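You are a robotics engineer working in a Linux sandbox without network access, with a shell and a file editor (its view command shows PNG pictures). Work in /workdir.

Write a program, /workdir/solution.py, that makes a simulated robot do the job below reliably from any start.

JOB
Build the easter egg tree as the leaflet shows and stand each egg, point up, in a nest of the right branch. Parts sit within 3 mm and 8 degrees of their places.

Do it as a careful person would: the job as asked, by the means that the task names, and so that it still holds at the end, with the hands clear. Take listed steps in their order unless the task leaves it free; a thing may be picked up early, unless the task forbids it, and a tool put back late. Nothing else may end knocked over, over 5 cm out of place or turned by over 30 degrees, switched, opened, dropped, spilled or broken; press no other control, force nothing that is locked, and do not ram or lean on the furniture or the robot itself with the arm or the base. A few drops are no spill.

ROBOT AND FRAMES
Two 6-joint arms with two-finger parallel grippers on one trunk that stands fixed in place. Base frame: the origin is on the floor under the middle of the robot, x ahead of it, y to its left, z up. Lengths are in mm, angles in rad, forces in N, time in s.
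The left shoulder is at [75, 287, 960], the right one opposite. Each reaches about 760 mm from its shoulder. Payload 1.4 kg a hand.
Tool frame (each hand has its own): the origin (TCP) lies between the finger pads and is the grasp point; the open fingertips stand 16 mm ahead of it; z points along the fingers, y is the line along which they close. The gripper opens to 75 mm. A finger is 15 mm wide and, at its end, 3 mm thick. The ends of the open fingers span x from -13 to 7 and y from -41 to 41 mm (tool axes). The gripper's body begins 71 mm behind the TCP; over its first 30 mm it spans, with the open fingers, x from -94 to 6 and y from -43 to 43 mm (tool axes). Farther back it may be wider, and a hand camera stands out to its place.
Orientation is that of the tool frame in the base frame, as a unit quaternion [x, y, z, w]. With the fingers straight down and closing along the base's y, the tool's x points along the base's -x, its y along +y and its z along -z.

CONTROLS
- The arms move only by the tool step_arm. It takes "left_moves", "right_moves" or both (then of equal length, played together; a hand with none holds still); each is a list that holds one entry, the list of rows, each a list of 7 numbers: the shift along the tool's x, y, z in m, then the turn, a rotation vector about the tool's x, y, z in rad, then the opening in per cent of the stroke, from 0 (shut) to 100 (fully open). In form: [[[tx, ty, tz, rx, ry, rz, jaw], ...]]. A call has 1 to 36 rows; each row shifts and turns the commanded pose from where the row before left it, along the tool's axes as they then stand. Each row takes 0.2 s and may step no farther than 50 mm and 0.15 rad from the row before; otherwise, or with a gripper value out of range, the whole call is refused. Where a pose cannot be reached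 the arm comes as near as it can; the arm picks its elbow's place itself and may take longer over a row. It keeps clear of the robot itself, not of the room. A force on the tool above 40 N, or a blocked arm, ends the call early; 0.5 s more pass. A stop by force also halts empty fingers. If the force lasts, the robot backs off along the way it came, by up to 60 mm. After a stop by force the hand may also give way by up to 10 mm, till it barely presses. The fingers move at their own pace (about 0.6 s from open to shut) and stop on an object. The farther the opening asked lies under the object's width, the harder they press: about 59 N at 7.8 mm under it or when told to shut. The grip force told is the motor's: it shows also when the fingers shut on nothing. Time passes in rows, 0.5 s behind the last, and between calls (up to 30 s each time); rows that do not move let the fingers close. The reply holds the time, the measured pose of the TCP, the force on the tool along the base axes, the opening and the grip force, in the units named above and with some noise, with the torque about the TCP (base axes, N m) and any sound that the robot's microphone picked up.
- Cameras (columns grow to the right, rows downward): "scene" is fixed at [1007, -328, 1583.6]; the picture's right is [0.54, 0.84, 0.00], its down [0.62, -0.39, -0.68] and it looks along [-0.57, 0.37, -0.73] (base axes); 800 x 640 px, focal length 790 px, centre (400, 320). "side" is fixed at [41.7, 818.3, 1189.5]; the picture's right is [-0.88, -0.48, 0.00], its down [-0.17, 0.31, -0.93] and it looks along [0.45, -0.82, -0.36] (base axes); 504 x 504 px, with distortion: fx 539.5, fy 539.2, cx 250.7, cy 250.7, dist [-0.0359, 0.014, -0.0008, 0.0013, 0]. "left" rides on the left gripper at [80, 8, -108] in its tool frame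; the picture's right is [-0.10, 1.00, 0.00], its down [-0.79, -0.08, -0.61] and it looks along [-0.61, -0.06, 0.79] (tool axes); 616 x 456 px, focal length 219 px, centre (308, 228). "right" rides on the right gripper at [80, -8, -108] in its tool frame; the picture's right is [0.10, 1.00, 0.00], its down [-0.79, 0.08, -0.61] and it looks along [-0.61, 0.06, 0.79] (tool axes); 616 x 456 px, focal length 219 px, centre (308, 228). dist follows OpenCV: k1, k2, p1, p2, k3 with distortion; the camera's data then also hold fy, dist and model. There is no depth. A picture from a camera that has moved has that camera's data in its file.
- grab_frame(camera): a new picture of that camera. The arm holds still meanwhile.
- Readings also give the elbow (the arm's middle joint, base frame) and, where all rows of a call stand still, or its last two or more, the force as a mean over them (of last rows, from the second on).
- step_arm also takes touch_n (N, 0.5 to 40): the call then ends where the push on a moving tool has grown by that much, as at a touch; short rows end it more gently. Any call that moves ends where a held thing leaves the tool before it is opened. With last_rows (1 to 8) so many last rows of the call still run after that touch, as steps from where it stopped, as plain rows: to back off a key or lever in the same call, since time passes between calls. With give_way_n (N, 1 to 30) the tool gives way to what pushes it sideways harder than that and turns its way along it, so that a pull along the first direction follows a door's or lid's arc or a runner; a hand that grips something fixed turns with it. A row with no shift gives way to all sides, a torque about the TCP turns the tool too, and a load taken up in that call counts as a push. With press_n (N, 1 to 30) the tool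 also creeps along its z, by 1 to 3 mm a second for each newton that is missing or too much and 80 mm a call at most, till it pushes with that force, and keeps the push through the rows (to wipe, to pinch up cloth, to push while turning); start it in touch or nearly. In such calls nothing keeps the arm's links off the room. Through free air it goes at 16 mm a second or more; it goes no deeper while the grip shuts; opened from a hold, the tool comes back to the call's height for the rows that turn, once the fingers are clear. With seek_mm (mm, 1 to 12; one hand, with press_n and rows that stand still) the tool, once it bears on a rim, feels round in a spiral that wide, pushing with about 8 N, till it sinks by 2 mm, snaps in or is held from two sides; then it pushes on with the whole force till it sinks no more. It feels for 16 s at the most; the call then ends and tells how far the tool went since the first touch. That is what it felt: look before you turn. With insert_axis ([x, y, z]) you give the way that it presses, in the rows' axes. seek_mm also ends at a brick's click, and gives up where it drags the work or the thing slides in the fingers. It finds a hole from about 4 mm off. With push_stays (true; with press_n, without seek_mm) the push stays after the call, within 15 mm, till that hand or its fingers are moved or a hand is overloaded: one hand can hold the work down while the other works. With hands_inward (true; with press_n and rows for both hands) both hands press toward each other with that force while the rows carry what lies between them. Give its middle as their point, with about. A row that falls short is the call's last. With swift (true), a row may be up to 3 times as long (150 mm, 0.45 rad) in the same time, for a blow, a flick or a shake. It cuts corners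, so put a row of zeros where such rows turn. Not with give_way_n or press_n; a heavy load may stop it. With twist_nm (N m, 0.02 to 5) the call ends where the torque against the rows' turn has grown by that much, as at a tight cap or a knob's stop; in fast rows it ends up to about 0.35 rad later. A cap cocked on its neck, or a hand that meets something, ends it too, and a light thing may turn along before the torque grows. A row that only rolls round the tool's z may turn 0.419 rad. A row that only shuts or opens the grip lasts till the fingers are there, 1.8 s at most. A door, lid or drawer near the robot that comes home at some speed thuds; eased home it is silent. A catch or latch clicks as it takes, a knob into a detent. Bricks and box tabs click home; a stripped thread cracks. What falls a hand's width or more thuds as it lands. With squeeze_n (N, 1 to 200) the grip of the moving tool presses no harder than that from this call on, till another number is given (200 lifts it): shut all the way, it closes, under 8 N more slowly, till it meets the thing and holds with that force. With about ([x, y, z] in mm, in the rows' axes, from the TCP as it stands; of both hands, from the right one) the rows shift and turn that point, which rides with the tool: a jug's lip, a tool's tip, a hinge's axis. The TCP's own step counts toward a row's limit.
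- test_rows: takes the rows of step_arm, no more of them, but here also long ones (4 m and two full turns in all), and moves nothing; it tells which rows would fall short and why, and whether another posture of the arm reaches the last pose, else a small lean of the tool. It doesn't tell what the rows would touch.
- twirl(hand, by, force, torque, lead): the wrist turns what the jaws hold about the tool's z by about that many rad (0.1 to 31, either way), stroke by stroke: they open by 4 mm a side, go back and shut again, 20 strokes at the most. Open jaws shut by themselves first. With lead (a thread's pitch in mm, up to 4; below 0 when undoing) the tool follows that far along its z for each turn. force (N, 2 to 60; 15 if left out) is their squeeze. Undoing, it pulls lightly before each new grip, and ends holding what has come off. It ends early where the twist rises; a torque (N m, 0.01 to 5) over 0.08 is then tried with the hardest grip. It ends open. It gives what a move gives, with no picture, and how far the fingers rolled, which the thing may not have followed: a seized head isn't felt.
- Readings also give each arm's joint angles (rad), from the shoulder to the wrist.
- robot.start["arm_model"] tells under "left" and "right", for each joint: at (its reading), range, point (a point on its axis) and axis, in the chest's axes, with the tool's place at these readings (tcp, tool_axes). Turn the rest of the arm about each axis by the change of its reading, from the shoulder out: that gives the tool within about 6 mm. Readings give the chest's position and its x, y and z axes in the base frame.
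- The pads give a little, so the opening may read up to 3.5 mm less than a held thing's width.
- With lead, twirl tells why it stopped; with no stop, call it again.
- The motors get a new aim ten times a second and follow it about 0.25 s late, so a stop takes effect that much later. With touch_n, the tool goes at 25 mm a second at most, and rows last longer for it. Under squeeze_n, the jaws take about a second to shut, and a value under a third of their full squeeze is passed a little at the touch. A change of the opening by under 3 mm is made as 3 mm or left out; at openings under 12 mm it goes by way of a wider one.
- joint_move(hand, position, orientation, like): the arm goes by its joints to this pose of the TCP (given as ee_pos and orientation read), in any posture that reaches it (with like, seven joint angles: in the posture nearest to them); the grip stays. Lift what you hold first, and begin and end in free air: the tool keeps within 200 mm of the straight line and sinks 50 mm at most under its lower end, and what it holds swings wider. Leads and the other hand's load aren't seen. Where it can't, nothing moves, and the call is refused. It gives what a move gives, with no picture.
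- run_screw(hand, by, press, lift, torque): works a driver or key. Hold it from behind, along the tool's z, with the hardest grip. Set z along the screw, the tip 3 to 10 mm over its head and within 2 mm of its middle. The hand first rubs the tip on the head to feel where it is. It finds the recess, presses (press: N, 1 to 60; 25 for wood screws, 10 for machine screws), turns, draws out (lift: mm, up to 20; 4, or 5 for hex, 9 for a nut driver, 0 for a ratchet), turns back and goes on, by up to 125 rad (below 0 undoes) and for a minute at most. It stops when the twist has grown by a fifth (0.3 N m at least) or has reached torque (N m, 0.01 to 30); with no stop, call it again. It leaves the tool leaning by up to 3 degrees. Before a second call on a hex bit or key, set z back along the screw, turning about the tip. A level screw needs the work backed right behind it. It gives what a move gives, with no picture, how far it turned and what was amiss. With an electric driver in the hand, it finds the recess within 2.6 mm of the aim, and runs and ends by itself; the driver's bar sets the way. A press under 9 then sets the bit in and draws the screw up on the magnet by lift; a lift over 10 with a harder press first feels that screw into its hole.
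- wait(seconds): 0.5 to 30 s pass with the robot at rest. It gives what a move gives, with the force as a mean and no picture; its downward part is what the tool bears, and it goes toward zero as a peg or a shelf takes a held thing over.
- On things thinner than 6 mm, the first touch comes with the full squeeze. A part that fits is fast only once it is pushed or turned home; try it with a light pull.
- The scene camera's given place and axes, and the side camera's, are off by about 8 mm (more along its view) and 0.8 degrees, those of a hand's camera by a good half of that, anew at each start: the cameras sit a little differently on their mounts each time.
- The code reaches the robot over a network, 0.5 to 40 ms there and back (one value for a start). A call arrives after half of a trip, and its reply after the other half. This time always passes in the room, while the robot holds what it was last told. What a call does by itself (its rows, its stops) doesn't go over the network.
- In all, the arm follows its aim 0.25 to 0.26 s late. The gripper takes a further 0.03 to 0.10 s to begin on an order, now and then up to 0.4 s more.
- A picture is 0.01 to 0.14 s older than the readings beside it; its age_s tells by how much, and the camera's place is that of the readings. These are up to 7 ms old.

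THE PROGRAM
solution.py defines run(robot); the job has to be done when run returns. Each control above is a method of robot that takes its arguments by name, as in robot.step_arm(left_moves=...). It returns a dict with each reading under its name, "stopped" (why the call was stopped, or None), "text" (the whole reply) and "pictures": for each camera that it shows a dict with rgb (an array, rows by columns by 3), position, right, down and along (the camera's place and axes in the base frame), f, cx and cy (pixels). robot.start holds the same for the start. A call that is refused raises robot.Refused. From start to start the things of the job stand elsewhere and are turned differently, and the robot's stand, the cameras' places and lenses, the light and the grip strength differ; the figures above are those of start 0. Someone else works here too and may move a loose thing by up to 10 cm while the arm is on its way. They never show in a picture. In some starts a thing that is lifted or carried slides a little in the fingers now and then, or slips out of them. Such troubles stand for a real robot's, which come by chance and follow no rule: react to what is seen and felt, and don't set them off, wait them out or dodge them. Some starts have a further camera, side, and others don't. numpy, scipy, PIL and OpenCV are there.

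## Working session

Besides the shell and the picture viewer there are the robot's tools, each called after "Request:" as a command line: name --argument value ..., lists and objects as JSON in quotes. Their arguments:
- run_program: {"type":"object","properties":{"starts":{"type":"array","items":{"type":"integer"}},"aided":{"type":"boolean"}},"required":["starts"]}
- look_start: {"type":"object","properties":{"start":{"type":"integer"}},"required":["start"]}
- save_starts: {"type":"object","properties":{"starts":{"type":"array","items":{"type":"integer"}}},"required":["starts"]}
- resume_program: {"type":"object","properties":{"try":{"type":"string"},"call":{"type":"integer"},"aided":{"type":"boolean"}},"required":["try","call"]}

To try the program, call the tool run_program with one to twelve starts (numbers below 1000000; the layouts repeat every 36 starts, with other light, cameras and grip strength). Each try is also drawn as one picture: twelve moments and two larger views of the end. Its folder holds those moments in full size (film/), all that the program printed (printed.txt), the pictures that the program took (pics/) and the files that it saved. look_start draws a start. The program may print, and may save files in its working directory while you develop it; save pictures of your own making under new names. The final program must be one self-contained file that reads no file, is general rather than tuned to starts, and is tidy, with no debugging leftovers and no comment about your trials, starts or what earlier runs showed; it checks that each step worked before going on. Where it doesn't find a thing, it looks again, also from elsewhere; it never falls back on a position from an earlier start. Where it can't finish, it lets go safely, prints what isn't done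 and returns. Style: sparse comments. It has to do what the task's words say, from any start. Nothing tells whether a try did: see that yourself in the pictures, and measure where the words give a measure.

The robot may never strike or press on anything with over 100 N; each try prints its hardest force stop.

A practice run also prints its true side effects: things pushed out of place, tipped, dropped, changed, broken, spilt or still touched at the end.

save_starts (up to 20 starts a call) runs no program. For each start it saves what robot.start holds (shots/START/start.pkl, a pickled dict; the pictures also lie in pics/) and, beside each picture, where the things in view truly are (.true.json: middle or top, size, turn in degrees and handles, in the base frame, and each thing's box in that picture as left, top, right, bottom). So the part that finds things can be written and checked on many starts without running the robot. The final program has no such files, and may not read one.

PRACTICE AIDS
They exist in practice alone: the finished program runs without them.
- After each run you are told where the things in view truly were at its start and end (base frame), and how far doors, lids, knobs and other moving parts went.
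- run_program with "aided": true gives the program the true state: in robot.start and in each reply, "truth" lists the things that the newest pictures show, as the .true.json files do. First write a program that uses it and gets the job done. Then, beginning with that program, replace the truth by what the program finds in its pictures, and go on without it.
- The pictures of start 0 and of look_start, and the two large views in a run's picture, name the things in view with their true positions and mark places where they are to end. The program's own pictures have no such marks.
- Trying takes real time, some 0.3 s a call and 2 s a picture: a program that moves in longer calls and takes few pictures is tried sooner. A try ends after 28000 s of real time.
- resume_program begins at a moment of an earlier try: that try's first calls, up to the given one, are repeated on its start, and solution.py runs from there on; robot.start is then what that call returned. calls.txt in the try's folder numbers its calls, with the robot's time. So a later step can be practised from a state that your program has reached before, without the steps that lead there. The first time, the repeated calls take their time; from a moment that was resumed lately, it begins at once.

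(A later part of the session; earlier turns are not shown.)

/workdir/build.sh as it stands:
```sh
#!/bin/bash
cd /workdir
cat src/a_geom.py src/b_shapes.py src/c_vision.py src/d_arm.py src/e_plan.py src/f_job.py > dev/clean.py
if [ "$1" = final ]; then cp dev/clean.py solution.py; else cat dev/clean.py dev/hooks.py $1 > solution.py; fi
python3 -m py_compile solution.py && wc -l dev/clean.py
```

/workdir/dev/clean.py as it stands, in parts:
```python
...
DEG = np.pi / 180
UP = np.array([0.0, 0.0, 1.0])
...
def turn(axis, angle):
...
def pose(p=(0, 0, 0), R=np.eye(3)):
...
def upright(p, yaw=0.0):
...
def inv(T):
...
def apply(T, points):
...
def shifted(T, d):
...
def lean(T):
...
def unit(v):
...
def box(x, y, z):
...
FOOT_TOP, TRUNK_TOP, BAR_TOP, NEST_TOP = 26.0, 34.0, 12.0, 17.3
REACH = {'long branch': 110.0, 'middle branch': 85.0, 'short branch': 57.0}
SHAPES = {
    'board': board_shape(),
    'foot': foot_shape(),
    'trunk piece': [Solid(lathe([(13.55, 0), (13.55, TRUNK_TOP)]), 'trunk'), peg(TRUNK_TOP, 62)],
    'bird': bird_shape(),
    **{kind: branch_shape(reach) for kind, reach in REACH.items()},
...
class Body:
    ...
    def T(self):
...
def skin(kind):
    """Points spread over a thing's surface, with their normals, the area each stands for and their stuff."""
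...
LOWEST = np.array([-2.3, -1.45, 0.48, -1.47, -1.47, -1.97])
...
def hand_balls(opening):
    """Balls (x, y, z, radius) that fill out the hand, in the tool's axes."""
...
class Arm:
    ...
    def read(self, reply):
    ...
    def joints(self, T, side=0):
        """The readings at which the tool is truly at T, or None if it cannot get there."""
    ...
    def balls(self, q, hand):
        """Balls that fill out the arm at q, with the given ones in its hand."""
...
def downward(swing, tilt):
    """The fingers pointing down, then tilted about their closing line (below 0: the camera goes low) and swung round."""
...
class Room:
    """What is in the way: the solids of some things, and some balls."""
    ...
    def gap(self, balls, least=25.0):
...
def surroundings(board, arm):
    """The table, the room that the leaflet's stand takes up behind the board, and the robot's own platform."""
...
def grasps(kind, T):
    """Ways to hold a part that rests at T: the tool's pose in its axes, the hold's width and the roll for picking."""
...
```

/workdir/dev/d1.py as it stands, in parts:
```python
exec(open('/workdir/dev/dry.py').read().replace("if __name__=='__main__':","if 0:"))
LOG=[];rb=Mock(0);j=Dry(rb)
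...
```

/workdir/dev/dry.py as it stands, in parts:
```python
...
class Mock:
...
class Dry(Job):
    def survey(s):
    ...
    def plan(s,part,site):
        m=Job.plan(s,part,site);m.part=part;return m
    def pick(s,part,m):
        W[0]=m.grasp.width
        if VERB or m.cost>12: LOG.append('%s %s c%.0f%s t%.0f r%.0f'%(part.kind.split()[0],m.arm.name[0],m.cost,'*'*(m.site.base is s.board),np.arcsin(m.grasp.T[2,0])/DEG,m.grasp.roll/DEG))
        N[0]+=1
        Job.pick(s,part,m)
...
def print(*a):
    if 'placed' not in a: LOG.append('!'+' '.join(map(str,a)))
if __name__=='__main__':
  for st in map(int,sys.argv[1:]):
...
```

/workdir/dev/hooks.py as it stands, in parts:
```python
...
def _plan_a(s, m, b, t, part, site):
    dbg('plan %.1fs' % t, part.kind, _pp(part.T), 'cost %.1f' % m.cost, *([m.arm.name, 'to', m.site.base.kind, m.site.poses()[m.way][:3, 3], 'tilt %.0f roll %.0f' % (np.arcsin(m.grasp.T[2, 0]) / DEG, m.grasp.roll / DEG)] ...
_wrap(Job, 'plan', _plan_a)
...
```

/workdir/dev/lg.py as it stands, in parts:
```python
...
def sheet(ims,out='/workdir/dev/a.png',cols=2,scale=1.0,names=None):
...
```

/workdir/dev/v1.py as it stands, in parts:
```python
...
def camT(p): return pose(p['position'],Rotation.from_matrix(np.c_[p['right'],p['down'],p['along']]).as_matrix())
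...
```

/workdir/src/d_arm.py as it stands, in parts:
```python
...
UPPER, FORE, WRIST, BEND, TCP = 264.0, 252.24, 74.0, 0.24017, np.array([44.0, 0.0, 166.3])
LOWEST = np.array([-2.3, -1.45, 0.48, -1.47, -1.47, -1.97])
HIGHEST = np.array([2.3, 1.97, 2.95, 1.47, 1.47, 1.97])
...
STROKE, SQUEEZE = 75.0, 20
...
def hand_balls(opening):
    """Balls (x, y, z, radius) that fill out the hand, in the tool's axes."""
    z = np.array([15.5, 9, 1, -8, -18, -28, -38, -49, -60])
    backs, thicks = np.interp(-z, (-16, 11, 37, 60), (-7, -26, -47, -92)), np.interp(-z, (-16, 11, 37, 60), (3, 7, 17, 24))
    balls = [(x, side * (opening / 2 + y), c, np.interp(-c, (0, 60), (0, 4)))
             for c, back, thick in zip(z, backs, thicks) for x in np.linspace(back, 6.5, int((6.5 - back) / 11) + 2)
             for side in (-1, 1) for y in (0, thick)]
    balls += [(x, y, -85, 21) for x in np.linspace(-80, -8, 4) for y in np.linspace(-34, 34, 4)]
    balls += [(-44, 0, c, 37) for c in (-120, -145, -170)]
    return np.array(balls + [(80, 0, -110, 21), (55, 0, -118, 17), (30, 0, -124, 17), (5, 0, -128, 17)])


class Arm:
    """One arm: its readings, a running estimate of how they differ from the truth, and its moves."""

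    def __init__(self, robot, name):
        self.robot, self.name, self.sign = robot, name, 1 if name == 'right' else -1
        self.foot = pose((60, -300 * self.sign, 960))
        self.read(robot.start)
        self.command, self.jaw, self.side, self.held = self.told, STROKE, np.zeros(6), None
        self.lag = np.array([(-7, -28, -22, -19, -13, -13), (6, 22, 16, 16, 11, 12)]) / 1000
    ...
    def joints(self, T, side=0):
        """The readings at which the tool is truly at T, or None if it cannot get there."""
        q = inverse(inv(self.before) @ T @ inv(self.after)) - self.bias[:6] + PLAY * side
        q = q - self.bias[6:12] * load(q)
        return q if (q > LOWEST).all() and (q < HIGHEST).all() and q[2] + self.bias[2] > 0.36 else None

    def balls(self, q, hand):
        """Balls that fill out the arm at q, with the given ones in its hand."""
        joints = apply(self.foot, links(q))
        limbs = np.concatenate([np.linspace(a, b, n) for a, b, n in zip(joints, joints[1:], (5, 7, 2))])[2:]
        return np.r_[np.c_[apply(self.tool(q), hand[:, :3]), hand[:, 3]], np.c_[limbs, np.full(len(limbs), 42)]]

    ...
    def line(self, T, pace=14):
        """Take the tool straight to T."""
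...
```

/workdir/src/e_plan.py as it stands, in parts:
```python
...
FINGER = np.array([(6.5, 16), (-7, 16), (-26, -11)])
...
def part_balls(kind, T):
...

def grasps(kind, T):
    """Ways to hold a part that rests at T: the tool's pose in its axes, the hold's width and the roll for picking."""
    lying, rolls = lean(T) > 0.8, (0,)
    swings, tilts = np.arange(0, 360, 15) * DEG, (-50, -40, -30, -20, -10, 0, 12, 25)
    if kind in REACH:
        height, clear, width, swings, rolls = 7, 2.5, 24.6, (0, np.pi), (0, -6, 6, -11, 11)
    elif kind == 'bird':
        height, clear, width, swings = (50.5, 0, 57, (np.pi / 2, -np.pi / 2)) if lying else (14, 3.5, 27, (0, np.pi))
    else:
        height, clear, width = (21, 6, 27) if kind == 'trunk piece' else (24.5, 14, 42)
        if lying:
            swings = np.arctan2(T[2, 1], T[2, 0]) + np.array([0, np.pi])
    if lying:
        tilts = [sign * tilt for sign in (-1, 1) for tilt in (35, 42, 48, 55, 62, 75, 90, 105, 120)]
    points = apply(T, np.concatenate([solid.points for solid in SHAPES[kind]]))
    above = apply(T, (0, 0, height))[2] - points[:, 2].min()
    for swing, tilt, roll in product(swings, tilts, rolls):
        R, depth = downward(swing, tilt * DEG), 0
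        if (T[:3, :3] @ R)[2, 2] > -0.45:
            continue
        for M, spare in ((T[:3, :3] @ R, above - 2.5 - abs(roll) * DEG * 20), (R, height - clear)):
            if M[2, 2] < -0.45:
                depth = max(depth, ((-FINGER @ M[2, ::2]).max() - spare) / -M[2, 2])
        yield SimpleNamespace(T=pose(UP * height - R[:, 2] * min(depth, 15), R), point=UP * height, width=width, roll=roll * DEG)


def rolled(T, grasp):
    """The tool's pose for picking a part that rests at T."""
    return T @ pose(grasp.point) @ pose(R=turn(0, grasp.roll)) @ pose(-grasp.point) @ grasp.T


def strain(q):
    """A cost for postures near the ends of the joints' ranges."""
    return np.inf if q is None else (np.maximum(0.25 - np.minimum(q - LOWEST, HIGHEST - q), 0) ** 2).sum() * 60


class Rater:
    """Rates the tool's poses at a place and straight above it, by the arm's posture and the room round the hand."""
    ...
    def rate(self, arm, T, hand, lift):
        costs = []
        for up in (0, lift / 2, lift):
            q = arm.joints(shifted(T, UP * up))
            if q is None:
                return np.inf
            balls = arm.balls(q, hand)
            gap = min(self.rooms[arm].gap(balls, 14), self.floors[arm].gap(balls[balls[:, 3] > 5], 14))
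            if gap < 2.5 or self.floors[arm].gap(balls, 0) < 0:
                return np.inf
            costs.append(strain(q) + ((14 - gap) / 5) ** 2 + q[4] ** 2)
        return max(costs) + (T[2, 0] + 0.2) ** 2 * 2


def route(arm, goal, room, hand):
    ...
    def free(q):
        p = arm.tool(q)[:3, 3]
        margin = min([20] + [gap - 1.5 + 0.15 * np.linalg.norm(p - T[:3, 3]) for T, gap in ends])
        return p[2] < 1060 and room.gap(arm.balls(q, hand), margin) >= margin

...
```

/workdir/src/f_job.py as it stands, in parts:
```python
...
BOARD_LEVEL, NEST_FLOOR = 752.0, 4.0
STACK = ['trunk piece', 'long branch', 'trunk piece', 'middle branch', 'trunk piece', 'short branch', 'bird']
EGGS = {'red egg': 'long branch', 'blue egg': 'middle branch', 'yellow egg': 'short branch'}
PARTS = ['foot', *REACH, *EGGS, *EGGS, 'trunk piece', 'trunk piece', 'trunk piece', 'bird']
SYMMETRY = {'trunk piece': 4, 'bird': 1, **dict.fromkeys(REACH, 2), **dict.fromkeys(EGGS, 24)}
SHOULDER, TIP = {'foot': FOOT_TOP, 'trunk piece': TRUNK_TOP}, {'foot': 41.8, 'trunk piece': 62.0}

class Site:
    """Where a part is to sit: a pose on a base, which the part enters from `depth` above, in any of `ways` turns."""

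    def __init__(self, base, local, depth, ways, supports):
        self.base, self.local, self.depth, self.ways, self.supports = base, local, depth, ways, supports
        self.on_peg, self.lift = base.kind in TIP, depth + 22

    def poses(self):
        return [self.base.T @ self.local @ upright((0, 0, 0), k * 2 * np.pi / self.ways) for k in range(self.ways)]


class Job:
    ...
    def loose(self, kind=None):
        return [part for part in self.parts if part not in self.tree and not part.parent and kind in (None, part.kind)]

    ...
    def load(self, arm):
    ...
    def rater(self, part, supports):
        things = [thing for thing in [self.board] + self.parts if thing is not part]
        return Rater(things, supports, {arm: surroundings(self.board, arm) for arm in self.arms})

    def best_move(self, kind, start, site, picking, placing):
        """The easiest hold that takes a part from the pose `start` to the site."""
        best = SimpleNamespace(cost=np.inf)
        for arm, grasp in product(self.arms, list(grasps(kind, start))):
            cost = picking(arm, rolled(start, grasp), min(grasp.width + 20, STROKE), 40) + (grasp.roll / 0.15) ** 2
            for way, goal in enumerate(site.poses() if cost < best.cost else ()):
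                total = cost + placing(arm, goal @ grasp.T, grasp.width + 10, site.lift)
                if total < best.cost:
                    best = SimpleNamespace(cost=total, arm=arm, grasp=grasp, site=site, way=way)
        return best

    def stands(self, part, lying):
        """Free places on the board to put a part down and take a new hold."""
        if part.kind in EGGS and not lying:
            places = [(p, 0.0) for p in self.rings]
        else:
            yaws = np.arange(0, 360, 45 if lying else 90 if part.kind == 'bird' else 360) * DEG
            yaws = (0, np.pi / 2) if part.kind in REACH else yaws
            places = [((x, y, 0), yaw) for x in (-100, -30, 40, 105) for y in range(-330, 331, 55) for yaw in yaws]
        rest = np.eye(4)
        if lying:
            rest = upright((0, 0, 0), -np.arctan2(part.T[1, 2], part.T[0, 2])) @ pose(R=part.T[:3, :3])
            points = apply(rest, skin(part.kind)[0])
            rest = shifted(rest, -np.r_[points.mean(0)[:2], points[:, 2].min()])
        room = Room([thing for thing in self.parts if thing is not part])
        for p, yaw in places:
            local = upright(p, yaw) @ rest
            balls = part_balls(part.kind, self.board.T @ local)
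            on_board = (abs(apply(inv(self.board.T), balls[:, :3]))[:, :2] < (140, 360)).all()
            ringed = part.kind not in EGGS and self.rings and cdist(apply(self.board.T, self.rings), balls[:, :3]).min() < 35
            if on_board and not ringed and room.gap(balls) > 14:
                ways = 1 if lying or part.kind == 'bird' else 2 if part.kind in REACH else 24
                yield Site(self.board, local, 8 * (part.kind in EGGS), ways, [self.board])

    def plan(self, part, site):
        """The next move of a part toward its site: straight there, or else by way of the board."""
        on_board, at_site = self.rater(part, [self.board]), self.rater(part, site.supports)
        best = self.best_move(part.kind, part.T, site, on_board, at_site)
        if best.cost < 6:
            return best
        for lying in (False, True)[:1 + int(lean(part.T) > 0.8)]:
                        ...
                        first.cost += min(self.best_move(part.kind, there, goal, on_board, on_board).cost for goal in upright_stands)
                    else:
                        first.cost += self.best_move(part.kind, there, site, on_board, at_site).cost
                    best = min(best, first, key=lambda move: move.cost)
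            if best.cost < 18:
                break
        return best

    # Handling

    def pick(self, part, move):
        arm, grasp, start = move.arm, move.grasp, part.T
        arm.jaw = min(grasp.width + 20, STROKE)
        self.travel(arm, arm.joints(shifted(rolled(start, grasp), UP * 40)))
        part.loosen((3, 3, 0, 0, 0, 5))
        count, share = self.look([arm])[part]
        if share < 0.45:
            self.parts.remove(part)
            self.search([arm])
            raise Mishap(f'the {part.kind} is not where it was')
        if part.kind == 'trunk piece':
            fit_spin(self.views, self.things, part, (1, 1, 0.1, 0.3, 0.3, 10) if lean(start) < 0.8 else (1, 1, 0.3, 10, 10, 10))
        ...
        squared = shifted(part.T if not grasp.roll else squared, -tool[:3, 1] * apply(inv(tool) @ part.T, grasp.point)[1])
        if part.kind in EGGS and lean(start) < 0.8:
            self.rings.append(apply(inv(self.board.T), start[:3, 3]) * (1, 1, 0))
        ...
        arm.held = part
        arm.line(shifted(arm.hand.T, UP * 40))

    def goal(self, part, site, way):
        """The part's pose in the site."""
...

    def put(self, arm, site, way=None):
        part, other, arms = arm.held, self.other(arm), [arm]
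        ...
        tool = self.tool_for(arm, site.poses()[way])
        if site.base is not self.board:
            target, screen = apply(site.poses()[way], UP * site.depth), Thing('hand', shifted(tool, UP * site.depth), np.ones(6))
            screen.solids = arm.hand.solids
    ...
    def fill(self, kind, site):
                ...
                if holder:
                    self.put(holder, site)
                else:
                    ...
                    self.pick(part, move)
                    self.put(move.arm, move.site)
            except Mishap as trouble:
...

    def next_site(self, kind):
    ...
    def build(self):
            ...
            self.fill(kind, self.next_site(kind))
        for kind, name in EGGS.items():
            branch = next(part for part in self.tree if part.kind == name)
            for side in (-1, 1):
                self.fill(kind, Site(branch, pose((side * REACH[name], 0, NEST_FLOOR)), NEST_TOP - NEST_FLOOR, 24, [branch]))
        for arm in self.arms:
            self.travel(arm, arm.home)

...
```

```bash
cd /workdir && python3 - <<'EOF'
p='/workdir/src/e_plan.py';s=open(p).read()
s=s.replace("[gap - 1.5 + 0.15 * np.linalg.norm(p - T[:3, 3]) for T, gap in ends]","[gap - 1.5 + 0.2 * max(np.linalg.norm(p - T[:3, 3]) - 35, 0) for T, gap in ends]")
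open(p,'w').write(s)
EOF
./build.sh; export OMP_NUM_THREADS=1; V=1 timeout 550 python3 dev/dry.py 0 4
```

```text
1298 dev/clean.py
0: picks 13 sim 186s pics 93 cpu 13s | trunk l c0 t-10 r0 | watch True 362 | long l c0 t-10 r0 | watch True 321 | trunk l c0 t-10 r0 | middle l c0 t-10 r0 | !no free way for the left arm | trunk l c0 t-30 r0 | short l c1 t-30 r0 | bird r c4 t-30 r0 | red l c6 t25 r0 | !no free way for the left arm | red l c6 t25 r0 | !no free way for the left arm | red l c6 t25 r0 | !no free way for the left arm | red l c6 t25 r0 | !no free way for the left arm | red l c6 t25 r0 | !no free way for the left arm | red l c6 t25 r0 | !no free way for the left arm | FAIL the red egg is not in its place
4: picks 9 sim 237s pics 108 cpu 15s | trunk l c0 t-30 r0 | watch True 393 | long l c6 t12 r11 | watch True 334 | trunk l c6 t-75 r0 | middle l c1 t-30 r0 | !no free way for the left arm | trunk r c10* t75 r0 | trunk r c3 t-62 r0 | short l c6* t-10 r0 | short l c2 t-50 r0 | bird r c2 t-50 r0 | watch True 306 | !no hold takes the red egg to its place | !no hold takes the red egg to its place | !no hold takes the red egg to its place | !no hold takes the red egg to its place | !no hold takes the red egg to its place | !no hold takes the red egg to its place | FAIL the red egg is not in its place
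```

```bash
cd /workdir && cat > dev/d2.py <<'EOF'
exec(open('/workdir/dev/dry.py').read().replace("if __name__=='__main__':","if 0:"))
del print
LOG=[];rb=Mock(int(sys.argv[1]));j=Dry(rb);j.survey()
j.tree=[j.loose('foot')[0]];j.axes=j.board.T
for k in STACK:
    s=j.next_site(k);p=j.loose(k)[0];p.put(s.poses()[0],np.ones(6),s.base);j.tree.append(p)
for kind,name in EGGS.items():
  b=next(p for p in j.tree if p.kind==name)
  for side in (-1,1):
    site=Site(b,pose((side*REACH[name],0,4)),13.3,24,[b]);egg=j.loose(kind)[0];r=j.rater(egg,site.supports)
    print(kind,site.poses()[0][:3,3])
    for arm in j.arms:
        rows={}
        for g in grasps(kind,np.eye(4)):
            c=r(arm,upright(site.poses()[0][:3,3])@g.T,52,site.lift)
            if np.isfinite(c): rows.setdefault(round(np.arcsin(g.T[2,0])/DEG),[]).append((c,round(np.arctan2(-g.T[1,0],-g.T[0,0])/DEG)))
        print('  ',arm.name,{t:(len(v),round(float(min(v)[0]),1),min(v)[1]) for t,v in sorted(rows.items())})
    egg.put(site.poses()[0],np.ones(6),b);j.tree.append(egg)
EOF
python3 dev/d2.py 4
```

```text
red egg [540. -50. 816.]
   left {}
   right {-50: (5, 0.9, 60), -40: (4, 0.8, 90), -30: (1, 2.7, 90), 12: (1, 4.7, -90), 25: (1, 2.4, -90)}
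red egg [540. 170. 816.]
   left {-50: (5, 1.1, -60), -40: (4, 0.9, -90), -30: (1, 2.5, -90), 0: (1, 7.2, 75), 12: (2, 0.5, 90), 25: (2, 1.0, 90)}
   right {}
blue egg [455.  60. 862.]
   left {-50: (10, 0.6, -30), -40: (10, 0.4, -30), -30: (6, 0.2, -15), -20: (2, 1.4, 0), -10: (1, 4.5, -90), 0: (2, 1.9, -135), 12: (2, 0.9, -135), 25: (3, 1.0, -135)}
   right {-50: (8, 0.6, 45), -40: (8, 0.4, 45), -30: (4, 0.2, 15)}
blue egg [625.  60. 862.]
   left {}
   right {}
yellow egg [540.   3. 908.]
   left {-50: (2, 1.5, 15), -40: (1, 4.6, 0)}
   right {-50: (6, 0.7, 30), -40: (5, 0.4, 30)}
yellow egg [540. 117. 908.]
   left {-50: (7, 0.7, -30), -40: (6, 0.4, -30), -30: (6, 0.3, -60)}
   right {}
```

```bash
cd /workdir && python3 - <<'EOF'
p='/workdir/src/e_plan.py';s=open(p).read()
s=s.replace("def grasps(kind, T):","def grasps(kind, T, fine):")
s=s.replace("swings, tilts = np.arange(0, 360, 15) * DEG, (-50, -40, -30, -20, -10, 0, 12, 25)","swings, tilts = np.arange(0, 360, 7.5 if fine else 15) * DEG, range(-60, 36, 5 if fine else 10)")
open(p,'w').write(s)
p='/workdir/src/f_job.py';s=open(p).read()
s=s.replace("self.on_peg, self.lift = base.kind in TIP, depth + 22","self.on_peg, self.lift = base.kind in TIP, depth + (9 if base.kind in REACH else 22)")
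open(p,'w').write(s)
EOF
./build.sh; sed -i 's/grasps(kind,np.eye(4))/grasps(kind,np.eye(4),True)/; s/    print(kind,site.poses/    if kind[0]!="b" or side<0: egg.put(site.poses()[0],np.ones(6),b);j.tree.append(egg);continue\n    print(kind,site.poses/' dev/d2.py; for s in 4 14 18 8 7 9 11; do python3 dev/d2.py $s; done
```

```text
1298 dev/clean.py
blue egg [625.  60. 862.]
   left {}
   right {}
blue egg [625. -40. 862.]
   left {}
   right {}
blue egg [625. 110. 862.]
   left {}
   right {}
blue egg [575. -40. 862.]
   left {}
   right {-60: (1, 3.5, 90), -55: (1, 6.7, 90), -50: (1, 6.5, 82)}
blue egg [575.  60. 862.]
   left {-60: (1, 3.5, -90), -55: (1, 6.1, -90), -50: (1, 6.5, -83)}
   right {}
blue egg [575. 110. 862.]
   left {-60: (1, 3.6, -90), -55: (1, 6.2, -90), -50: (1, 6.6, -83), 20: (1, 11.1, 98), 35: (1, 6.9, 90)}
   right {}
blue egg [575. 160. 862.]
   left {-50: (1, 6.6, -83), 20: (1, 7.7, 98)}
   right {}
```

```bash
cd /workdir && cat > dev/d3.py <<'EOF'
exec(open('/workdir/dev/d2.py').read().split("for kind,name in EGGS")[0])
b=j.tree[2]
for side in (-1,1):
    egg=j.loose('red egg')[0];egg.put(b.T@pose((side*110,0,4)),np.ones(6),b);j.tree.append(egg)
b=j.tree[4];site=Site(b,pose((85,0,4)),13.3,24,[b]);arm=j.arms[0]
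G=upright(site.poses()[0][:3,3]);hand=hand_balls(52)
names=[(t.kind,Room([t])) for t in j.tree+surroundings(j.board,arm)]
for t in (-60,-50,-40,-30,-20):
  out=[]
  for az in (-75,-60,-52.5,-45,-30,-15):
    g=[g for g in grasps('blue egg',np.eye(4),True) if np.allclose(g.T[:3,:3],downward(az*DEG,t*DEG))][0]
    q=arm.joints(G@g.T);q2=arm.joints(shifted(G@g.T,UP*22))
    if q is None or q2 is None: out.append('%d:IK'%az);continue
    B=arm.balls(q,hand);gap,k,i=min((r.gap(B[i:i+1]),k,i) for k,r in names for i in range(len(B)) if not(k=='middle branch' and B[i,3]<5))
    out.append('%d:%.0f %s %s'%(az,gap,k[:5],np.round(hand[i]).astype(int) if i<len(hand) else 'limb%d'%(i-len(hand))))
  print(t,' | '.join(out))
EOF
python3 dev/d3.py 4;python3 dev/d3.py 7
```

```text
-60 -75:-3 short [ -8 -34 -85  21] | -60:-9 red e [  80    0 -110   21] | -52:-16 red e [  80    0 -110   21] | -45:-12 bird [-56 -34 -85  21] | -30:-26 bird [-32 -34 -85  21] | -15:-22 bird [-32 -11 -85  21]
-50 -75:IK | -60:-2 bird [-32 -34 -85  21] | -52:-9 bird [-32 -34 -85  21] | -45:-17 bird [-32 -34 -85  21] | -30:-24 bird [ -8 -34 -85  21] | -15:-22 bird [ -8 -11 -85  21]
-40 -75:IK | -60:IK | -52:IK | -45:-14 bird [ -8 -34 -85  21] | -30:-22 bird [ -8 -34 -85  21] | -15:-16 bird [ -8 -11 -85  21]
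-30 -75:IK | -60:IK | -52:IK | -45:IK | -30:IK | -15:IK
-20 -75:IK | -60:IK | -52:IK | -45:IK | -30:IK | -15:IK
-60 -75:-3 short [ -8 -34 -85  21] | -60:-9 red e [  80    0 -110   21] | -52:-16 red e [  80    0 -110   21] | -45:-12 bird [-56 -34 -85  21] | -30:-26 bird [-32 -34 -85  21] | -15:-22 bird [-32 -11 -85  21]
-50 -75:-1 bird [-48 -50 -60   4] | -60:-2 bird [-32 -34 -85  21] | -52:-9 bird [-32 -34 -85  21] | -45:-17 bird [-32 -34 -85  21] | -30:-24 bird [ -8 -34 -85  21] | -15:-22 bird [ -8 -11 -85  21]
-40 -75:-3 bird [-32 -34 -85  21] | -60:-7 bird [-32 -34 -85  21] | -52:-8 bird [-32 -34 -85  21] | -45:-14 bird [ -8 -34 -85  21] | -30:-22 bird [ -8 -34 -85  21] | -15:-16 bird [ -8 -11 -85  21]
-30 -75:IK | -60:IK | -52:-15 bird [ -8 -34 -85  21] | -45:-16 bird [ -8 -34 -85  21] | -30:-15 bird [ -8 -34 -85  21] | -15:-11 bird [ -8 -11 -85  21]
-20 -75:IK | -60:IK | -52:IK | -45:IK | -30:IK | -15:IK
```

```bash
cd /workdir && python3 - <<'EOF'
import cv2,glob
fs=sorted(glob.glob('runs/004_start*/pics/*_side.png'))+sorted(glob.glob('shots/*/pics/*_side.png'))
print(len(fs)); 
import pickle
s=pickle.load(open('shots/0/start.pkl','rb'));print(s.keys());print(s['arm_model']['left'])
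EOF
```

```text
40
dict_keys(['stopped', 'text', 'time', 'left_ee_pos', 'left_orientation', 'left_contact_force', 'left_wrist_torque', 'left_grip_width', 'left_gripper_force', 'left_joint angles', 'left_elbow', 'right_ee_pos', 'right_orientation', 'right_contact_force', 'right_wrist_torque', 'right_grip_width', 'right_gripper_force', 'right_joint angles', 'right_elbow', 'chest position', 'chest axes', 'pictures', 'arm_model'])
{'at': [0.721, 0.21101, 0.0, 1.46712, 1.46485, 1.58301, 0.71105], 'range': [[-2.58309, 3.01942], [-1.53589, 2.05949], [0.0, 0.0], [0.03491, 3.05433], [-1.53589, 1.53589], [0.03491, 3.10669], [-2.05949, 2.05949]], 'point': [[60.0, 300.0, -40.9], [75.0, 286.8, 0.0], [75.0, 286.8, 0.0], [116.5, 250.3, 258.1], [304.3, 85.3, 291.6], [334.0, 59.3, 217.5], [304.5, 85.7, 182.3]], 'axis': [[0.0, 0.0, -1.0], [0.6601, 0.7512, 0.0], [0.0, 0.0, 0.0], [0.6601, 0.7512, 0.0], [0.6601, 0.7512, 0.0], [0.7512, -0.6601, -0.0013], [-0.0071, -0.01, 0.9999]], 'slides': [False, False, False, False, False, False, False], 'tcp': [261.5, 87.4, 51.0], 'tool_axes': [[-0.9999, 0.0099, -0.007], [0.0099, 0.9999, 0.0101], [0.0071, 0.01, -0.9999]]}
```

```bash
cd /workdir && cat > dev/t17.py <<'EOF'
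exec(open('/workdir/dev/v1.py').read())
ims=[]
for st in range(36):
    s=pickle.load(open(f'../shots/{st}/start.pkl','rb'))
    for c in ('side','scene'):
        p=s['pictures'].get(c)
        if p is None: continue
        for h in ('left','right'):
            T=pose(s[h+'_ee_pos'],Rotation.from_quat(s[h+'_orientation']).as_matrix());C=camT(p)
            m=apply(inv(C)@T,(-10,0,-90));f=p['f'];u=m[:2]/m[2]*f+(p['cx'],p['cy']);r=150*f/m[2]
            H,W=p['rgb'].shape[:2]
            if m[2]>0 and r*.8<u[0]<W-r*.8 and r*.8<u[1]<H-r*.8:
                d=unit(apply(inv(T),C[:3,3])-(-10,0,-90))
                a=cv2.warpAffine(np.asarray(p['rgb']),np.array([[200/r,0,200-u[0]*200/r],[0,200/r,200-u[1]*200/r]]),(400,400),flags=cv2.INTER_CUBIC)
                a=np.uint8(255*(a/255.)**.55)
                pr=lambda P:((lambda m:m[:,:2]/m[:,2:]*f+(p['cx'],p['cy']))(apply(inv(C)@T,P))-u)*200/r+200
                for P in (box((-94,6),(-43,43),(-101,-71)),[(80,8 if h=='left' else -8,-108),(0,0,0),(-44,0,-166)]):
                    for x in pr(np.array(P,float)): cv2.circle(a,tuple(map(int,x)),2,(255,0,255),-1)
                ims.append((r,d,a,f'{st}{c[:2]}{h[0]} {np.round(d,1)}'))
print(len(ims))
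pick=[]
for want in ([0,1,0],[0,-1,0],[1,0,0],[-1,0,0],[.7,.7,0],[-.7,.7,0]):
    pick.append(max([x for x in ims if not any(x is y for y in pick)],key=lambda x:x[1]@want+x[0]/600))
sheet([x[2] for x in pick],cols=3,names=[x[3] for x in pick])
EOF
cd dev && python3 t17.py
```

```text
102
```

View /workdir/dev/a.png

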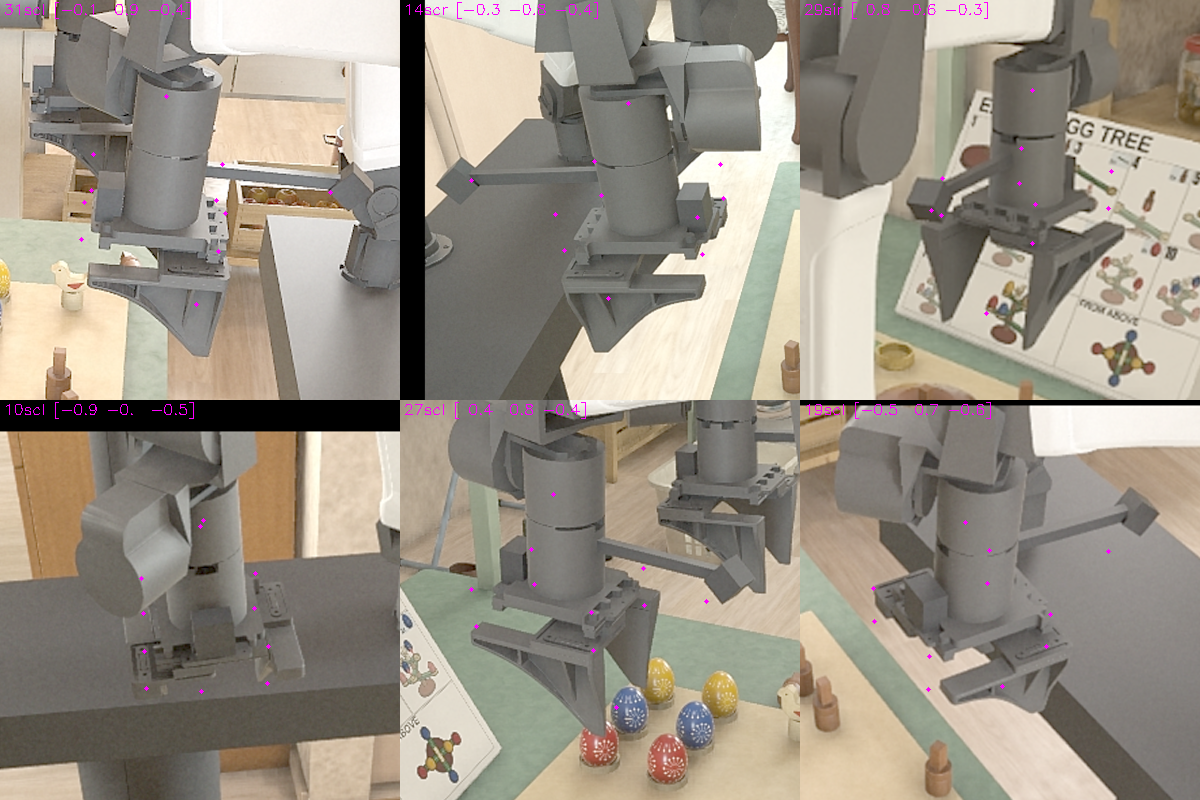

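```bash
cd /workdir && python3 - <<'EOF'
p='/workdir/src/d_arm.py';s=open(p).read()
a=s.index("    balls += [(x, y, -85, 21)");b=s.index("class Arm:")
s=s[:a]+'''    balls += [(x, y, -79, 10) for x in np.linspace(-86, -2, 7) for y in np.linspace(-35, 35, 6)]
    balls += [(-44, 0, c, 32) for c in (-105, -125, -145, -170)] + [(-82, 0, -98, 17)]
    return np.array(balls + [(x, 0, -120, 13) for x in range(-5, 75, 15)] + [(86, y, -116, 17) for y in (-7, 7)])


'''+s[b:]
s=s.replace('''        limbs = np.concatenate([np.linspace(a, b, n) for a, b, n in zip(joints, joints[1:], (5, 7, 2))])[2:]
''','''        motor = joints[3] - turn(2, q[0]) @ turn(1, q[1:4].sum()) @ (62, 0, 0)
        limbs = np.concatenate([np.linspace(a, b, n) for a, b, n in zip(joints, joints[1:], (5, 7, 2))] + [[motor]])[2:]
''')
open(p,'w').write(s)
p='/workdir/src/e_plan.py';s=open(p).read()
s=s.replace("range(-60, 36, 5 if fine else 10)","range(-90, 36, 5 if fine else 10)")
s=s.replace('''        if (T[:3, :3] @ R)[2, 2] > -0.45:
            continue
''','''        if (T[:3, :3] @ R)[2, 2] > 0.1:
            continue
''')
open(p,'w').write(s)
EOF
./build.sh;  for s in 4 14 18 8 7 9 11 0; do python3 dev/d2.py $s; done
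```

```text
1299 dev/clean.py
blue egg [625.  60. 862.]
   left {-90: (1, 7.6, -90), -85: (1, 6.8, -90), -80: (1, 7.1, -90)}
   right {-90: (1, 4.3, 90), -85: (1, 5.1, 90)}
blue egg [625. -40. 862.]
   left {-90: (1, 4.3, -90), -85: (1, 4.3, -90)}
   right {-90: (1, 6.6, 90), -85: (1, 6.1, 90), -80: (1, 5.6, 90)}
blue egg [625. 110. 862.]
   left {}
   right {}
blue egg [575. -40. 862.]
   left {-90: (2, 4.1, -90), -85: (2, 4.2, -90), -80: (2, 3.4, -98), -75: (2, 3.9, -90), -70: (1, 3.6, -90), -65: (1, 5.6, -90)}
   right {-90: (1, 6.2, 90), -85: (2, 5.8, 90), -80: (2, 4.8, 90), -75: (1, 4.1, 90), -70: (1, 3.8, 90), -65: (1, 5.7, 90), -60: (1, 3.5, 90), -55: (1, 6.7, 90), -50: (1, 6.5, 82)}
blue egg [575.  60. 862.]
   left {-90: (1, 7.2, -90), -85: (1, 6.5, -90), -80: (1, 5.2, -90), -75: (1, 4.3, -90), -70: (1, 3.8, -90), -65: (1, 5.7, -90), -60: (1, 3.5, -90), -55: (1, 6.1, -90), -50: (1, 6.5, -83)}
   right {-90: (2, 4.0, 90), -85: (2, 3.8, 98), -80: (2, 3.1, 98), -75: (1, 3.8, 90), -70: (1, 3.5, 90), -65: (1, 6.1, 90)}
blue egg [575. 110. 862.]
   left {-85: (1, 8.5, -90), -80: (1, 6.2, -90), -75: (1, 4.6, -90), -70: (1, 3.9, -90), -65: (1, 5.8, -90), -60: (1, 3.6, -90), -55: (1, 6.2, -90), -50: (1, 6.6, -83), 20: (1, 11.1, 98), 35: (1, 6.9, 90)}
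   right {-90: (2, 3.1, 98), -85: (2, 2.9, 98), -80: (2, 3.8, 90), -75: (1, 3.7, 90), -70: (1, 6.1, 90)}
blue egg [575. 160. 862.]
   left {-70: (1, 8.2, -90), -65: (1, 9.5, -90), -50: (1, 6.6, -83), -20: (1, 3.6, -22), 20: (1, 7.7, 98)}
   right {-90: (1, 3.7, 90), -85: (1, 3.8, 90), -80: (1, 5.6, 90)}
blue egg [525.  60. 862.]
   left {-90: (1, 6.8, -90), -85: (1, 6.2, -90), -80: (2, 4.9, -98), -75: (2, 3.3, -98), -70: (2, 2.6, -98), -65: (2, 2.3, -98), -60: (2, 2.9, -98), -55: (2, 3.5, -98), -50: (3, 5.8, -98), -45: (2, 6.2, -98), -20: (1, 3.6, -22), 15: (1, 7.3, 90), 20: (2, 3.9, 82), 25: (2, 1.8, 82), 30: (2, 1.5, 82), 35: (2, 1.6, 82)}
   right {-90: (3, 3.6, 98), -85: (3, 3.3, 98), -80: (3, 2.9, 98), -75: (3, 2.6, 98), -70: (2, 2.3, 98), -65: (2, 2.1, 98), -60: (2, 2.8, 98), -55: (2, 3.8, 98), -50: (2, 6.2, 90), -45: (1, 7.8, 90)}
```

```bash
cd /workdir && sed -i 's/for t in (-60,-50,-40,-30,-20)/for t in (-90,-75,-60,-50,-40,-30,-20,-10,10,25)/; s/for az in (-75,-60,-52.5,-45,-30,-15)/for az in (-90,-82.5,-75,-60,-45,-30,-15,0)/; s/np.round(hand\[i\]).astype(int)/np.round(hand[i,:3]).astype(int).tolist()/; s/out.append(.%d:IK.%az);continue/continue/' dev/d3.py; python3 dev/d3.py 18 | tr -d ','
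```

```text
-90 -82:1 short [-37 -50 -60] | -75:-2 short [-26 -50 -60] | -60:-15 short [-30 -35 -79] | -45:-23 short [-44 0 -105] | -30:-23 short [-44 0 -105] | -15:-21 short [-44 0 -105] | 0:-26 bird [-44 0 -105]
-75 -82:2 short [-4 -50 -60] | -75:-1 short [-2 -35 -79] | -60:-25 red e [86 -7 -116] | -45:-26 red e [86 7 -116] | -30:-17 bird [-58 -35 -79] | -15:-16 bird [-44 0 -105] | 0:-34 bird [-44 0 -105]
-60 -75:-3 short [6 -50 -60] | -60:-8 red e [86 -7 -116] | -45:-9 red e [86 7 -116] | -30:-16 bird [-2 -35 -79] | -15:-20 bird [-44 0 -105] | 0:-25 bird [-44 0 -105]
-50 -60:-1 bird [-26 -50 -60] | -45:-9 bird [-30 -35 -79] | -30:-13 bird [-16 -35 -79] | -15:-12 bird [-44 0 -105] | 0:-17 bird [10 0 -120]
-40 -45:-6 bird [-16 -35 -79] | -30:-11 bird [-2 -35 -79] | -15:-4 bird [-2 -21 -79] | 0:-10 bird [40 0 -120]
-30 
-20 
-10 
10 
25 
```

```bash
cd /workdir && cat > dev/d4.py <<'EOF'
exec(open('/workdir/dev/d2.py').read().split("for kind,name in EGGS")[0])
b=j.tree[2]
for side in (-1,1):
    egg=j.loose('red egg')[0];egg.put(b.T@pose((side*110,0,4)),np.ones(6),b);j.tree.append(egg)
b=j.tree[4];P=apply(b.T,(85,0,4+24.5));hand=hand_balls(50);LOWEST[2]=.42
room=Room([t for t in j.tree if t is not b]+surroundings(j.board,j.arms[0])[:1]+[j.board]);own=Room([b])
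print(P)
for arm in j.arms:
  for roll in (0,-10,10,-20,20):
    res=[]
    for t in range(-110,115,5):
      for az in np.arange(-180,180,3):
        R=turn(2,az*DEG)@turn(0,roll*DEG)@downward(0,t*DEG)
        T=pose(P-R[:,2]*8,R);g=25
        for up in (16,0):
            q=arm.joints(shifted(T,UP*up))
            if q is None: g=-99;break
            B=arm.balls(q,hand);g=min(g,room.gap(B),own.gap(B[B[:,3]>3]))
            if g<0:break
        if g>0: res.append((round(g),t,int(az)))
    by={}
    for g,t,az in sorted(res): by[(t//20)]=(g,t,az)
    print(arm.name,roll,[by[k] for k in sorted(by)])
EOF
export OMP_NUM_THREADS=1; (python3 dev/d4.py 18 >/tmp/a; python3 dev/d4.py 14 >>/tmp/a) & (python3 dev/d4.py 4 > /tmp/b; python3 dev/d4.py 7 >> /tmp/b); wait; cat /tmp/a /tmp/b
```

```text
[625.  110.  886.5]
left 0 [(6, -85, -87), (6, -80, -87), (3, 70, 96), (6, 80, 93)]
left -10 [(7, -85, -87), (5, -80, -84), (5, -50, -60), (1, 55, 93), (3, 75, 93), (4, 80, 93)]
left 10 [(3, -75, -90), (0, -60, -87)]
left -20 [(3, -85, -84), (2, -70, -75), (7, -50, -54), (1, -25, 33), (1, 10, 81), (0, 30, 84), (2, 70, 90), (4, 80, 93)]
left 20 [(0, -55, -96)]
right 0 [(7, -90, 87), (3, -80, 84)]
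right -10 [(4, -90, 90), (0, -80, 87)]
right 10 [(3, -90, 84)]
right -20 [(0, -90, 93)]
right 20 []
[625.  -40.  886.5]
left 0 [(2, -105, -84), (19, -90, -96), (10, -80, -90)]
left -10 [(3, -105, -84), (15, -90, -93), (8, -80, -87), (2, -55, -57)]
left 10 [(1, -105, -84), (11, -90, -96), (5, -80, -93)]
left -20 [(11, -90, -90), (2, -80, -81), (1, -55, -45)]
left 20 [(7, -90, -99), (1, -75, -96)]
right 0 [(14, -85, 93), (10, -80, 90)]
right -10 [(6, -85, 93), (5, -80, 93), (0, -60, 87)]
right 10 [(12, -85, 90), (8, -80, 87), (5, -50, 60), (1, 55, -93), (5, 70, -90)]
right -20 [(3, -85, 96), (1, -75, 96), (0, -55, 96)]
right 20 [(14, -85, 90), (8, -80, 84), (6, -55, 60), (4, 65, -87)]
[625.   60.  886.5]
left 0 [(11, -90, -90), (10, -80, -90)]
left -10 [(12, -85, -90), (8, -80, -87), (5, -50, -60), (1, 55, 93), (6, 75, 90)]
left 10 [(6, -85, -93), (5, -80, -93), (0, -60, -87)]
left -20 [(11, -90, -90), (8, -80, -84), (7, -50, -54), (0, 30, 84), (5, 75, 90)]
left 20 [(1, -75, -96), (0, -55, -96)]
right 0 [(2, -105, 84), (15, -90, 93), (6, -80, 87)]
right -10 [(1, -105, 84), (11, -90, 96), (5, -80, 93)]
right 10 [(3, -105, 84), (11, -90, 90), (5, -80, 84)]
right -20 [(7, -90, 99), (1, -75, 96)]
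right 20 [(4, -90, 87), (2, -80, 81), (1, -55, 45)]
[575.   60.  886.5]
left 0 [(14, -85, -93), (16, -80, -96), (8, -60, -93), (1, -30, -15), (9, 35, 90), (12, 55, 87), (14, 75, 87), (18, 80, 84)]
left -10 [(16, -85, -93), (17, -80, -93), (8, -50, -78), (4, -40, -60), (4, 15, 84), (9, 35, 81), (11, 55, 81), (15, 75, 84), (16, 80, 84)]
left 10 [(6, -85, -93), (11, -75, -99), (9, -60, -99), (0, -25, -33), (10, 50, 93), (7, 75, 87), (10, 80, 87)]
left -20 [(14, -85, -90), (15, -80, -90), (11, -50, -63), (5, -25, -12), (8, -5, 51), (8, 15, 63), (7, 20, 66), (10, 55, 78), (17, 75, 81), (16, 80, 84)]
left 20 [(3, -85, -96), (7, -70, -105), (7, -50, -111), (1, -25, -30), (0, 60, 93), (1, 80, 87)]
right 0 [(25, -85, 102), (20, -80, 99), (6, -60, 87)]
right -10 [(21, -85, 105), (15, -75, 102), (7, -60, 96)]
right 10 [(25, -90, 102), (21, -80, 96), (6, -60, 81), (8, 55, -84), (15, 65, -81)]
right -20 [(13, -95, 102), (10, -80, 105), (7, -60, 105)]
right 20 [(7, -105, 96), (25, -85, 99), (20, -80, 93), (10, -50, 60), (3, 30, -78), (10, 55, -78), (16, 65, -78)]
```

```bash
cd /workdir && python3 - <<'EOF'
p='/workdir/src/e_plan.py';s=open(p).read()
a=s.index("def grasps(");b=s.index("def rolled(")
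s=s[:a]+'''def grasps(kind, T, ways):
    """Ways to hold a part that rests at T, in families that come to the same where it may be set down in `ways` turns.

    A hold gives the tool's pose in the part's axes, the point and width between the pads, and a roll for picking.
    """
    lying, rolls, families = lean(T) > 0.8, (0,), {}
    swings, tilts = np.arange(0, 360, 360 / max(ways, 24)) * DEG, range(-90, 36, 10 if ways < 30 else 5)
    if kind in REACH:
        height, clear, width, swings, rolls = 7, 2.5, 24.6, (0, np.pi), (0, -6, 6, -11, 11)
    elif kind == 'bird':
        height, clear, width, swings = (50.5, 0, 57, (np.pi / 2, -np.pi / 2)) if lying else (14, 3.5, 27, (0, np.pi))
    else:
        height, clear, width = (21, 6, 27) if kind == 'trunk piece' else (24.5, 14.5, 42)
        if lying:
            swings = np.arctan2(T[2, 1], T[2, 0]) + np.array([0, np.pi])
    if lying:
        tilts = [sign * tilt for sign in (-1, 1) for tilt in (35, 42, 48, 55, 62, 75, 90, 105, 120)]
    points = apply(T, np.concatenate([solid.points for solid in SHAPES[kind]]))
    above = apply(T, (0, 0, height))[2] - points[:, 2].min()
    for swing, tilt, roll in product(swings, tilts, rolls):
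        R, depth = downward(swing, tilt * DEG), 3
        for M, spare in ((T[:3, :3] @ R, above - 2.5 - abs(roll) * DEG * 20), (R, height - clear)):
            if M[2, 2] < -0.45:
                depth = max(depth, ((-FINGER @ M[2, ::2]).max() - spare) / -M[2, 2])
        grasp = SimpleNamespace(T=pose(UP * height - R[:, 2] * min(depth, 14), R), point=UP * height, width=width, roll=roll * DEG)
        families.setdefault((tilt, round(grasp.T[2, 3], 1), round(swing / DEG + 0.01) % (360 // ways)), []).append(grasp)
    return list(families.values())


'''+s[b:]
s=s.replace("return max(costs) + (T[2, 0] + 0.2) ** 2 * 2","return max(costs) + (T[2, 0] + 0.2) ** 2 * 2 - 3 * q[0] * arm.sign * -0.3")
s=s.replace(" - 3 * q[0] * arm.sign * -0.3"," + max(q[0] * arm.sign, 0)")
s=s.replace("costs.append(strain(q) + ((14 - gap) / 5) ** 2 + q[4] ** 2)","costs.append(strain(q) + ((14 - gap) / 4) ** 2 + q[4] ** 2 / 2)")
s=s.replace("np.maximum(0.25 - np.minimum(q - LOWEST, HIGHEST - q), 0) ** 2).sum() * 60","np.maximum(0.2 - np.minimum(q - LOWEST, HIGHEST - q), 0) ** 2).sum() * 60")
open(p,'w').write(s)
p='/workdir/src/d_arm.py';s=open(p).read()
s=s.replace("LOWEST = np.array([-2.3, -1.45, 0.48,","LOWEST = np.array([-2.3, -1.45, 0.44,").replace("and q[2] + self.bias[2] > 0.36 else","and q[2] + self.bias[2] > 0.3 else")
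open(p,'w').write(s)
p='/workdir/src/f_job.py';s=open(p).read()
a=s.index("    def best_move(");b=s.index("    # Handling")
s=s[:a]+'''    def best_move(self, kind, start, site, picking, placing):
        """The easiest hold that takes a part from the pose `start` to the site, and its pose there."""
        best, goals = SimpleNamespace(cost=np.inf), site.poses()
        for arm, family in product(self.arms, grasps(kind, start, site.ways)):
            tools = [goal @ family[0].T for goal in goals]
            costs = [placing(arm, tool, family[0].width + 9, site.lift) for tool in tools]
            for grasp in family if min(costs) < best.cost else ():
                cost = min(costs) + picking(arm, rolled(start, grasp), opening_for(grasp), 30) + (grasp.roll / 0.15) ** 2
                if cost < best.cost:
                    best = SimpleNamespace(cost=cost, arm=arm, grasp=grasp, site=site, end=tools[np.argmin(costs)] @ inv(grasp.T))
        return best

    def nests(self, kind):
        """The empty nests for eggs of this kind, the farthest first."""
        branch = next(part for part in self.tree if part.kind == EGGS[kind])
        sites = [Site(branch, pose((side * REACH[branch.kind], 0, NEST_FLOOR)), NEST_TOP - NEST_FLOOR, 72, [branch]) for side in (-1, 1)]
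        taken = [part.T[:3, 3] for part in self.parts if part.kind == kind and part.parent is branch]
        sites = [site for site in sites if not any(np.linalg.norm(site.poses()[0][:3, 3] - p) < 20 for p in taken)]
        return sorted(sites, key=lambda site: -site.poses()[0][0, 3])

    def stands(self, part, lying, near):
        """Free places to put a part down and take a new hold, the nearest first."""
        rest, yaws = np.eye(4), (0, 90) if part.kind in REACH else (0, 90, 180, 270) if part.kind == 'bird' else (0,)
        if lying:
            rest, yaws = upright((0, 0, 0), -np.arctan2(part.T[1, 2], part.T[0, 2])) @ pose(R=part.T[:3, :3]), range(0, 360, 45)
            points = apply(rest, skin(part.kind)[0])
            rest = shifted(rest, -np.r_[points.mean(0)[:2], points[:, 2].min()])
        in_ring = part.kind in EGGS and not lying
        places = self.rings if in_ring else [(x, y, 0) for x in (-100, -30, 40, 105) for y in range(-330, 331, 55)]
        room, found = Room([thing for thing in self.parts if thing is not part]), []
        for p, yaw in product(sorted(places, key=lambda p: np.linalg.norm(apply(self.board.T, p) - near)), yaws):
            local = upright(p, yaw * DEG) @ rest
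            on_board = part_balls(part.kind, local)[:, :3]
            ringed = not in_ring and self.rings and cdist(self.rings, on_board).min() < 35
            if (abs(on_board[:, :2]) < (140, 360)).all() and not ringed and room.gap(part_balls(part.kind, self.board.T @ local)) > 14:
                ways = 1 if lying or part.kind == 'bird' else 2 if part.kind in REACH else 24
                found.append(Site(self.board, local, 8 * in_ring, ways, [self.board]))
        return found

    def plan(self, part, site):
        """The next move of a part toward its site: straight there, or to where a better hold can be taken."""
        @cache
        def rater(*supports):
            return self.rater(part, supports)

        def move(start, base, goal):
            return self.best_move(part.kind, start, goal, rater(base), rater(*goal.supports))

        base, middle = part.parent or self.board, (part.T[:3, 3] + site.base.T[:3, 3]) / 2
        best, stands = move(part.T, base, site), self.stands(part, False, middle)
        nests = [nest for nest in self.nests(part.kind) if not np.allclose(nest.local, site.local)] if part.kind in EGGS else []
        for stand in nests + stands[:12]:
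            if best.cost < 7:
                return best
            first = move(part.T, base, stand)
            if first.cost + 3 < best.cost:
                first.cost += 3 + move(first.end, stand.base, site).cost
                best = min(best, first, key=lambda option: option.cost)
        for stand in self.stands(part, True, middle)[:48] if lean(part.T) > 0.8 else ():
            if best.cost < 18:
                break
            first = move(part.T, base, stand)
            if first.cost + 10 < best.cost:
                first.cost += 10 + min(move(first.end, self.board, goal).cost for goal in stands[:12:3])
                best = min(best, first, key=lambda option: option.cost)
        return best

'''+s[b:]
s=s.replace("min(grasp.width + 20, STROKE)","opening_for(grasp)")
s=s.replace('''class Site:''','''def opening_for(grasp):
    return min(grasp.width + 18, STROKE)


class Site:''')
s=s.replace("return Rater(things, supports, {","return Rater(things, list(supports), {")
s=s.replace('''        for kind, name in EGGS.items():
            branch = next(part for part in self.tree if part.kind == name)
            for side in (-1, 1):
                self.fill(kind, Site(branch, pose((side * REACH[name], 0, NEST_FLOOR)), NEST_TOP - NEST_FLOOR, 24, [branch]))
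''','''        for kind in EGGS:
            for _ in range(2):
                self.fill(kind, self.nests(kind)[0])
''')
s=s.replace("def put(self, arm, site, way=None):","def put(self, arm, site, final):").replace("self.put(holder, site)","self.put(holder, site, True)").replace("self.put(move.arm, move.site)","self.put(move.arm, move.site, move.site is site)")
s=s.replace("        if site.base is not self.board:\n            self.tree.append(part)","        if final:\n            self.tree.append(part)")
s=s.replace("if part not in self.tree and not part.parent and kind in","if part not in self.tree and not any(part is arm.held for arm in self.arms) and kind in")
s=s.replace("if part.kind in EGGS and lean(start) < 0.8:","if part.kind in EGGS and lean(start) < 0.8 and not part.parent:")
s=s.replace("        arm.line(shifted(arm.hand.T, UP * 40))","        arm.line(shifted(arm.hand.T, UP * 30))").replace("shifted(rolled(start, grasp), UP * 40)","shifted(rolled(start, grasp), UP * 30)")
s=s.replace("**dict.fromkeys(REACH, 2), **dict.fromkeys(EGGS, 24)}","**dict.fromkeys(REACH, 2)}")
open(p,'w').write(s)
p='/workdir/dev/hooks.py';s=open(p).read()
s=s.replace("m.site.poses()[m.way][:3, 3]","m.end[:3, 3]")
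open(p,'w').write(s)
p='/workdir/dev/dry.py';s=open(p).read()
s=s.replace("'*'*(m.site.base is s.board)","'*'*(m.site is not m.goal)").replace("m.part=part;","m.goal=site;")
open(p,'w').write(s)
EOF
./build.sh; export OMP_NUM_THREADS=1; (V=1 timeout 550 python3 dev/dry.py 0 > /tmp/a 2>&1) & V=1 timeout 550 python3 dev/dry.py 4; wait; cat /tmp/a
```

```text
1313 dev/clean.py
4: picks 6 sim 3s pics 0 cpu 62s | trunk l c2 t-30 r0 | !no free way for the left arm | trunk l c2 t-30 r0 | !no free way for the left arm | trunk l c2 t-30 r0 | !no free way for the left arm | trunk l c2 t-30 r0 | !no free way for the left arm | trunk l c2 t-30 r0 | !no free way for the left arm | trunk l c2 t-30 r0 | !no free way for the left arm | FAIL the trunk piece is not in its place
0: picks 13 sim 198s pics 92 cpu 29s | trunk r c1 t-20 r0 | watch True 334 | long l c1 t-10 r0 | trunk r c1 t-20 r0 | middle l c1 t-10 r0 | !no free way for the left arm | trunk l c1 t-10 r0 | watch True 361 | short l c1 t-20 r0 | bird r c5 t-30 r0 | red l c4 t-40 r0 | !no free way for the left arm | red l c4 t-40 r0 | !no free way for the left arm | red l c4 t-40 r0 | !no free way for the left arm | red l c4 t-40 r0 | !no free way for the left arm | red l c4 t-40 r0 | !no free way for the left arm | red l c4 t-40 r0 | !no free way for the left arm | FAIL the red egg is not in its place
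```

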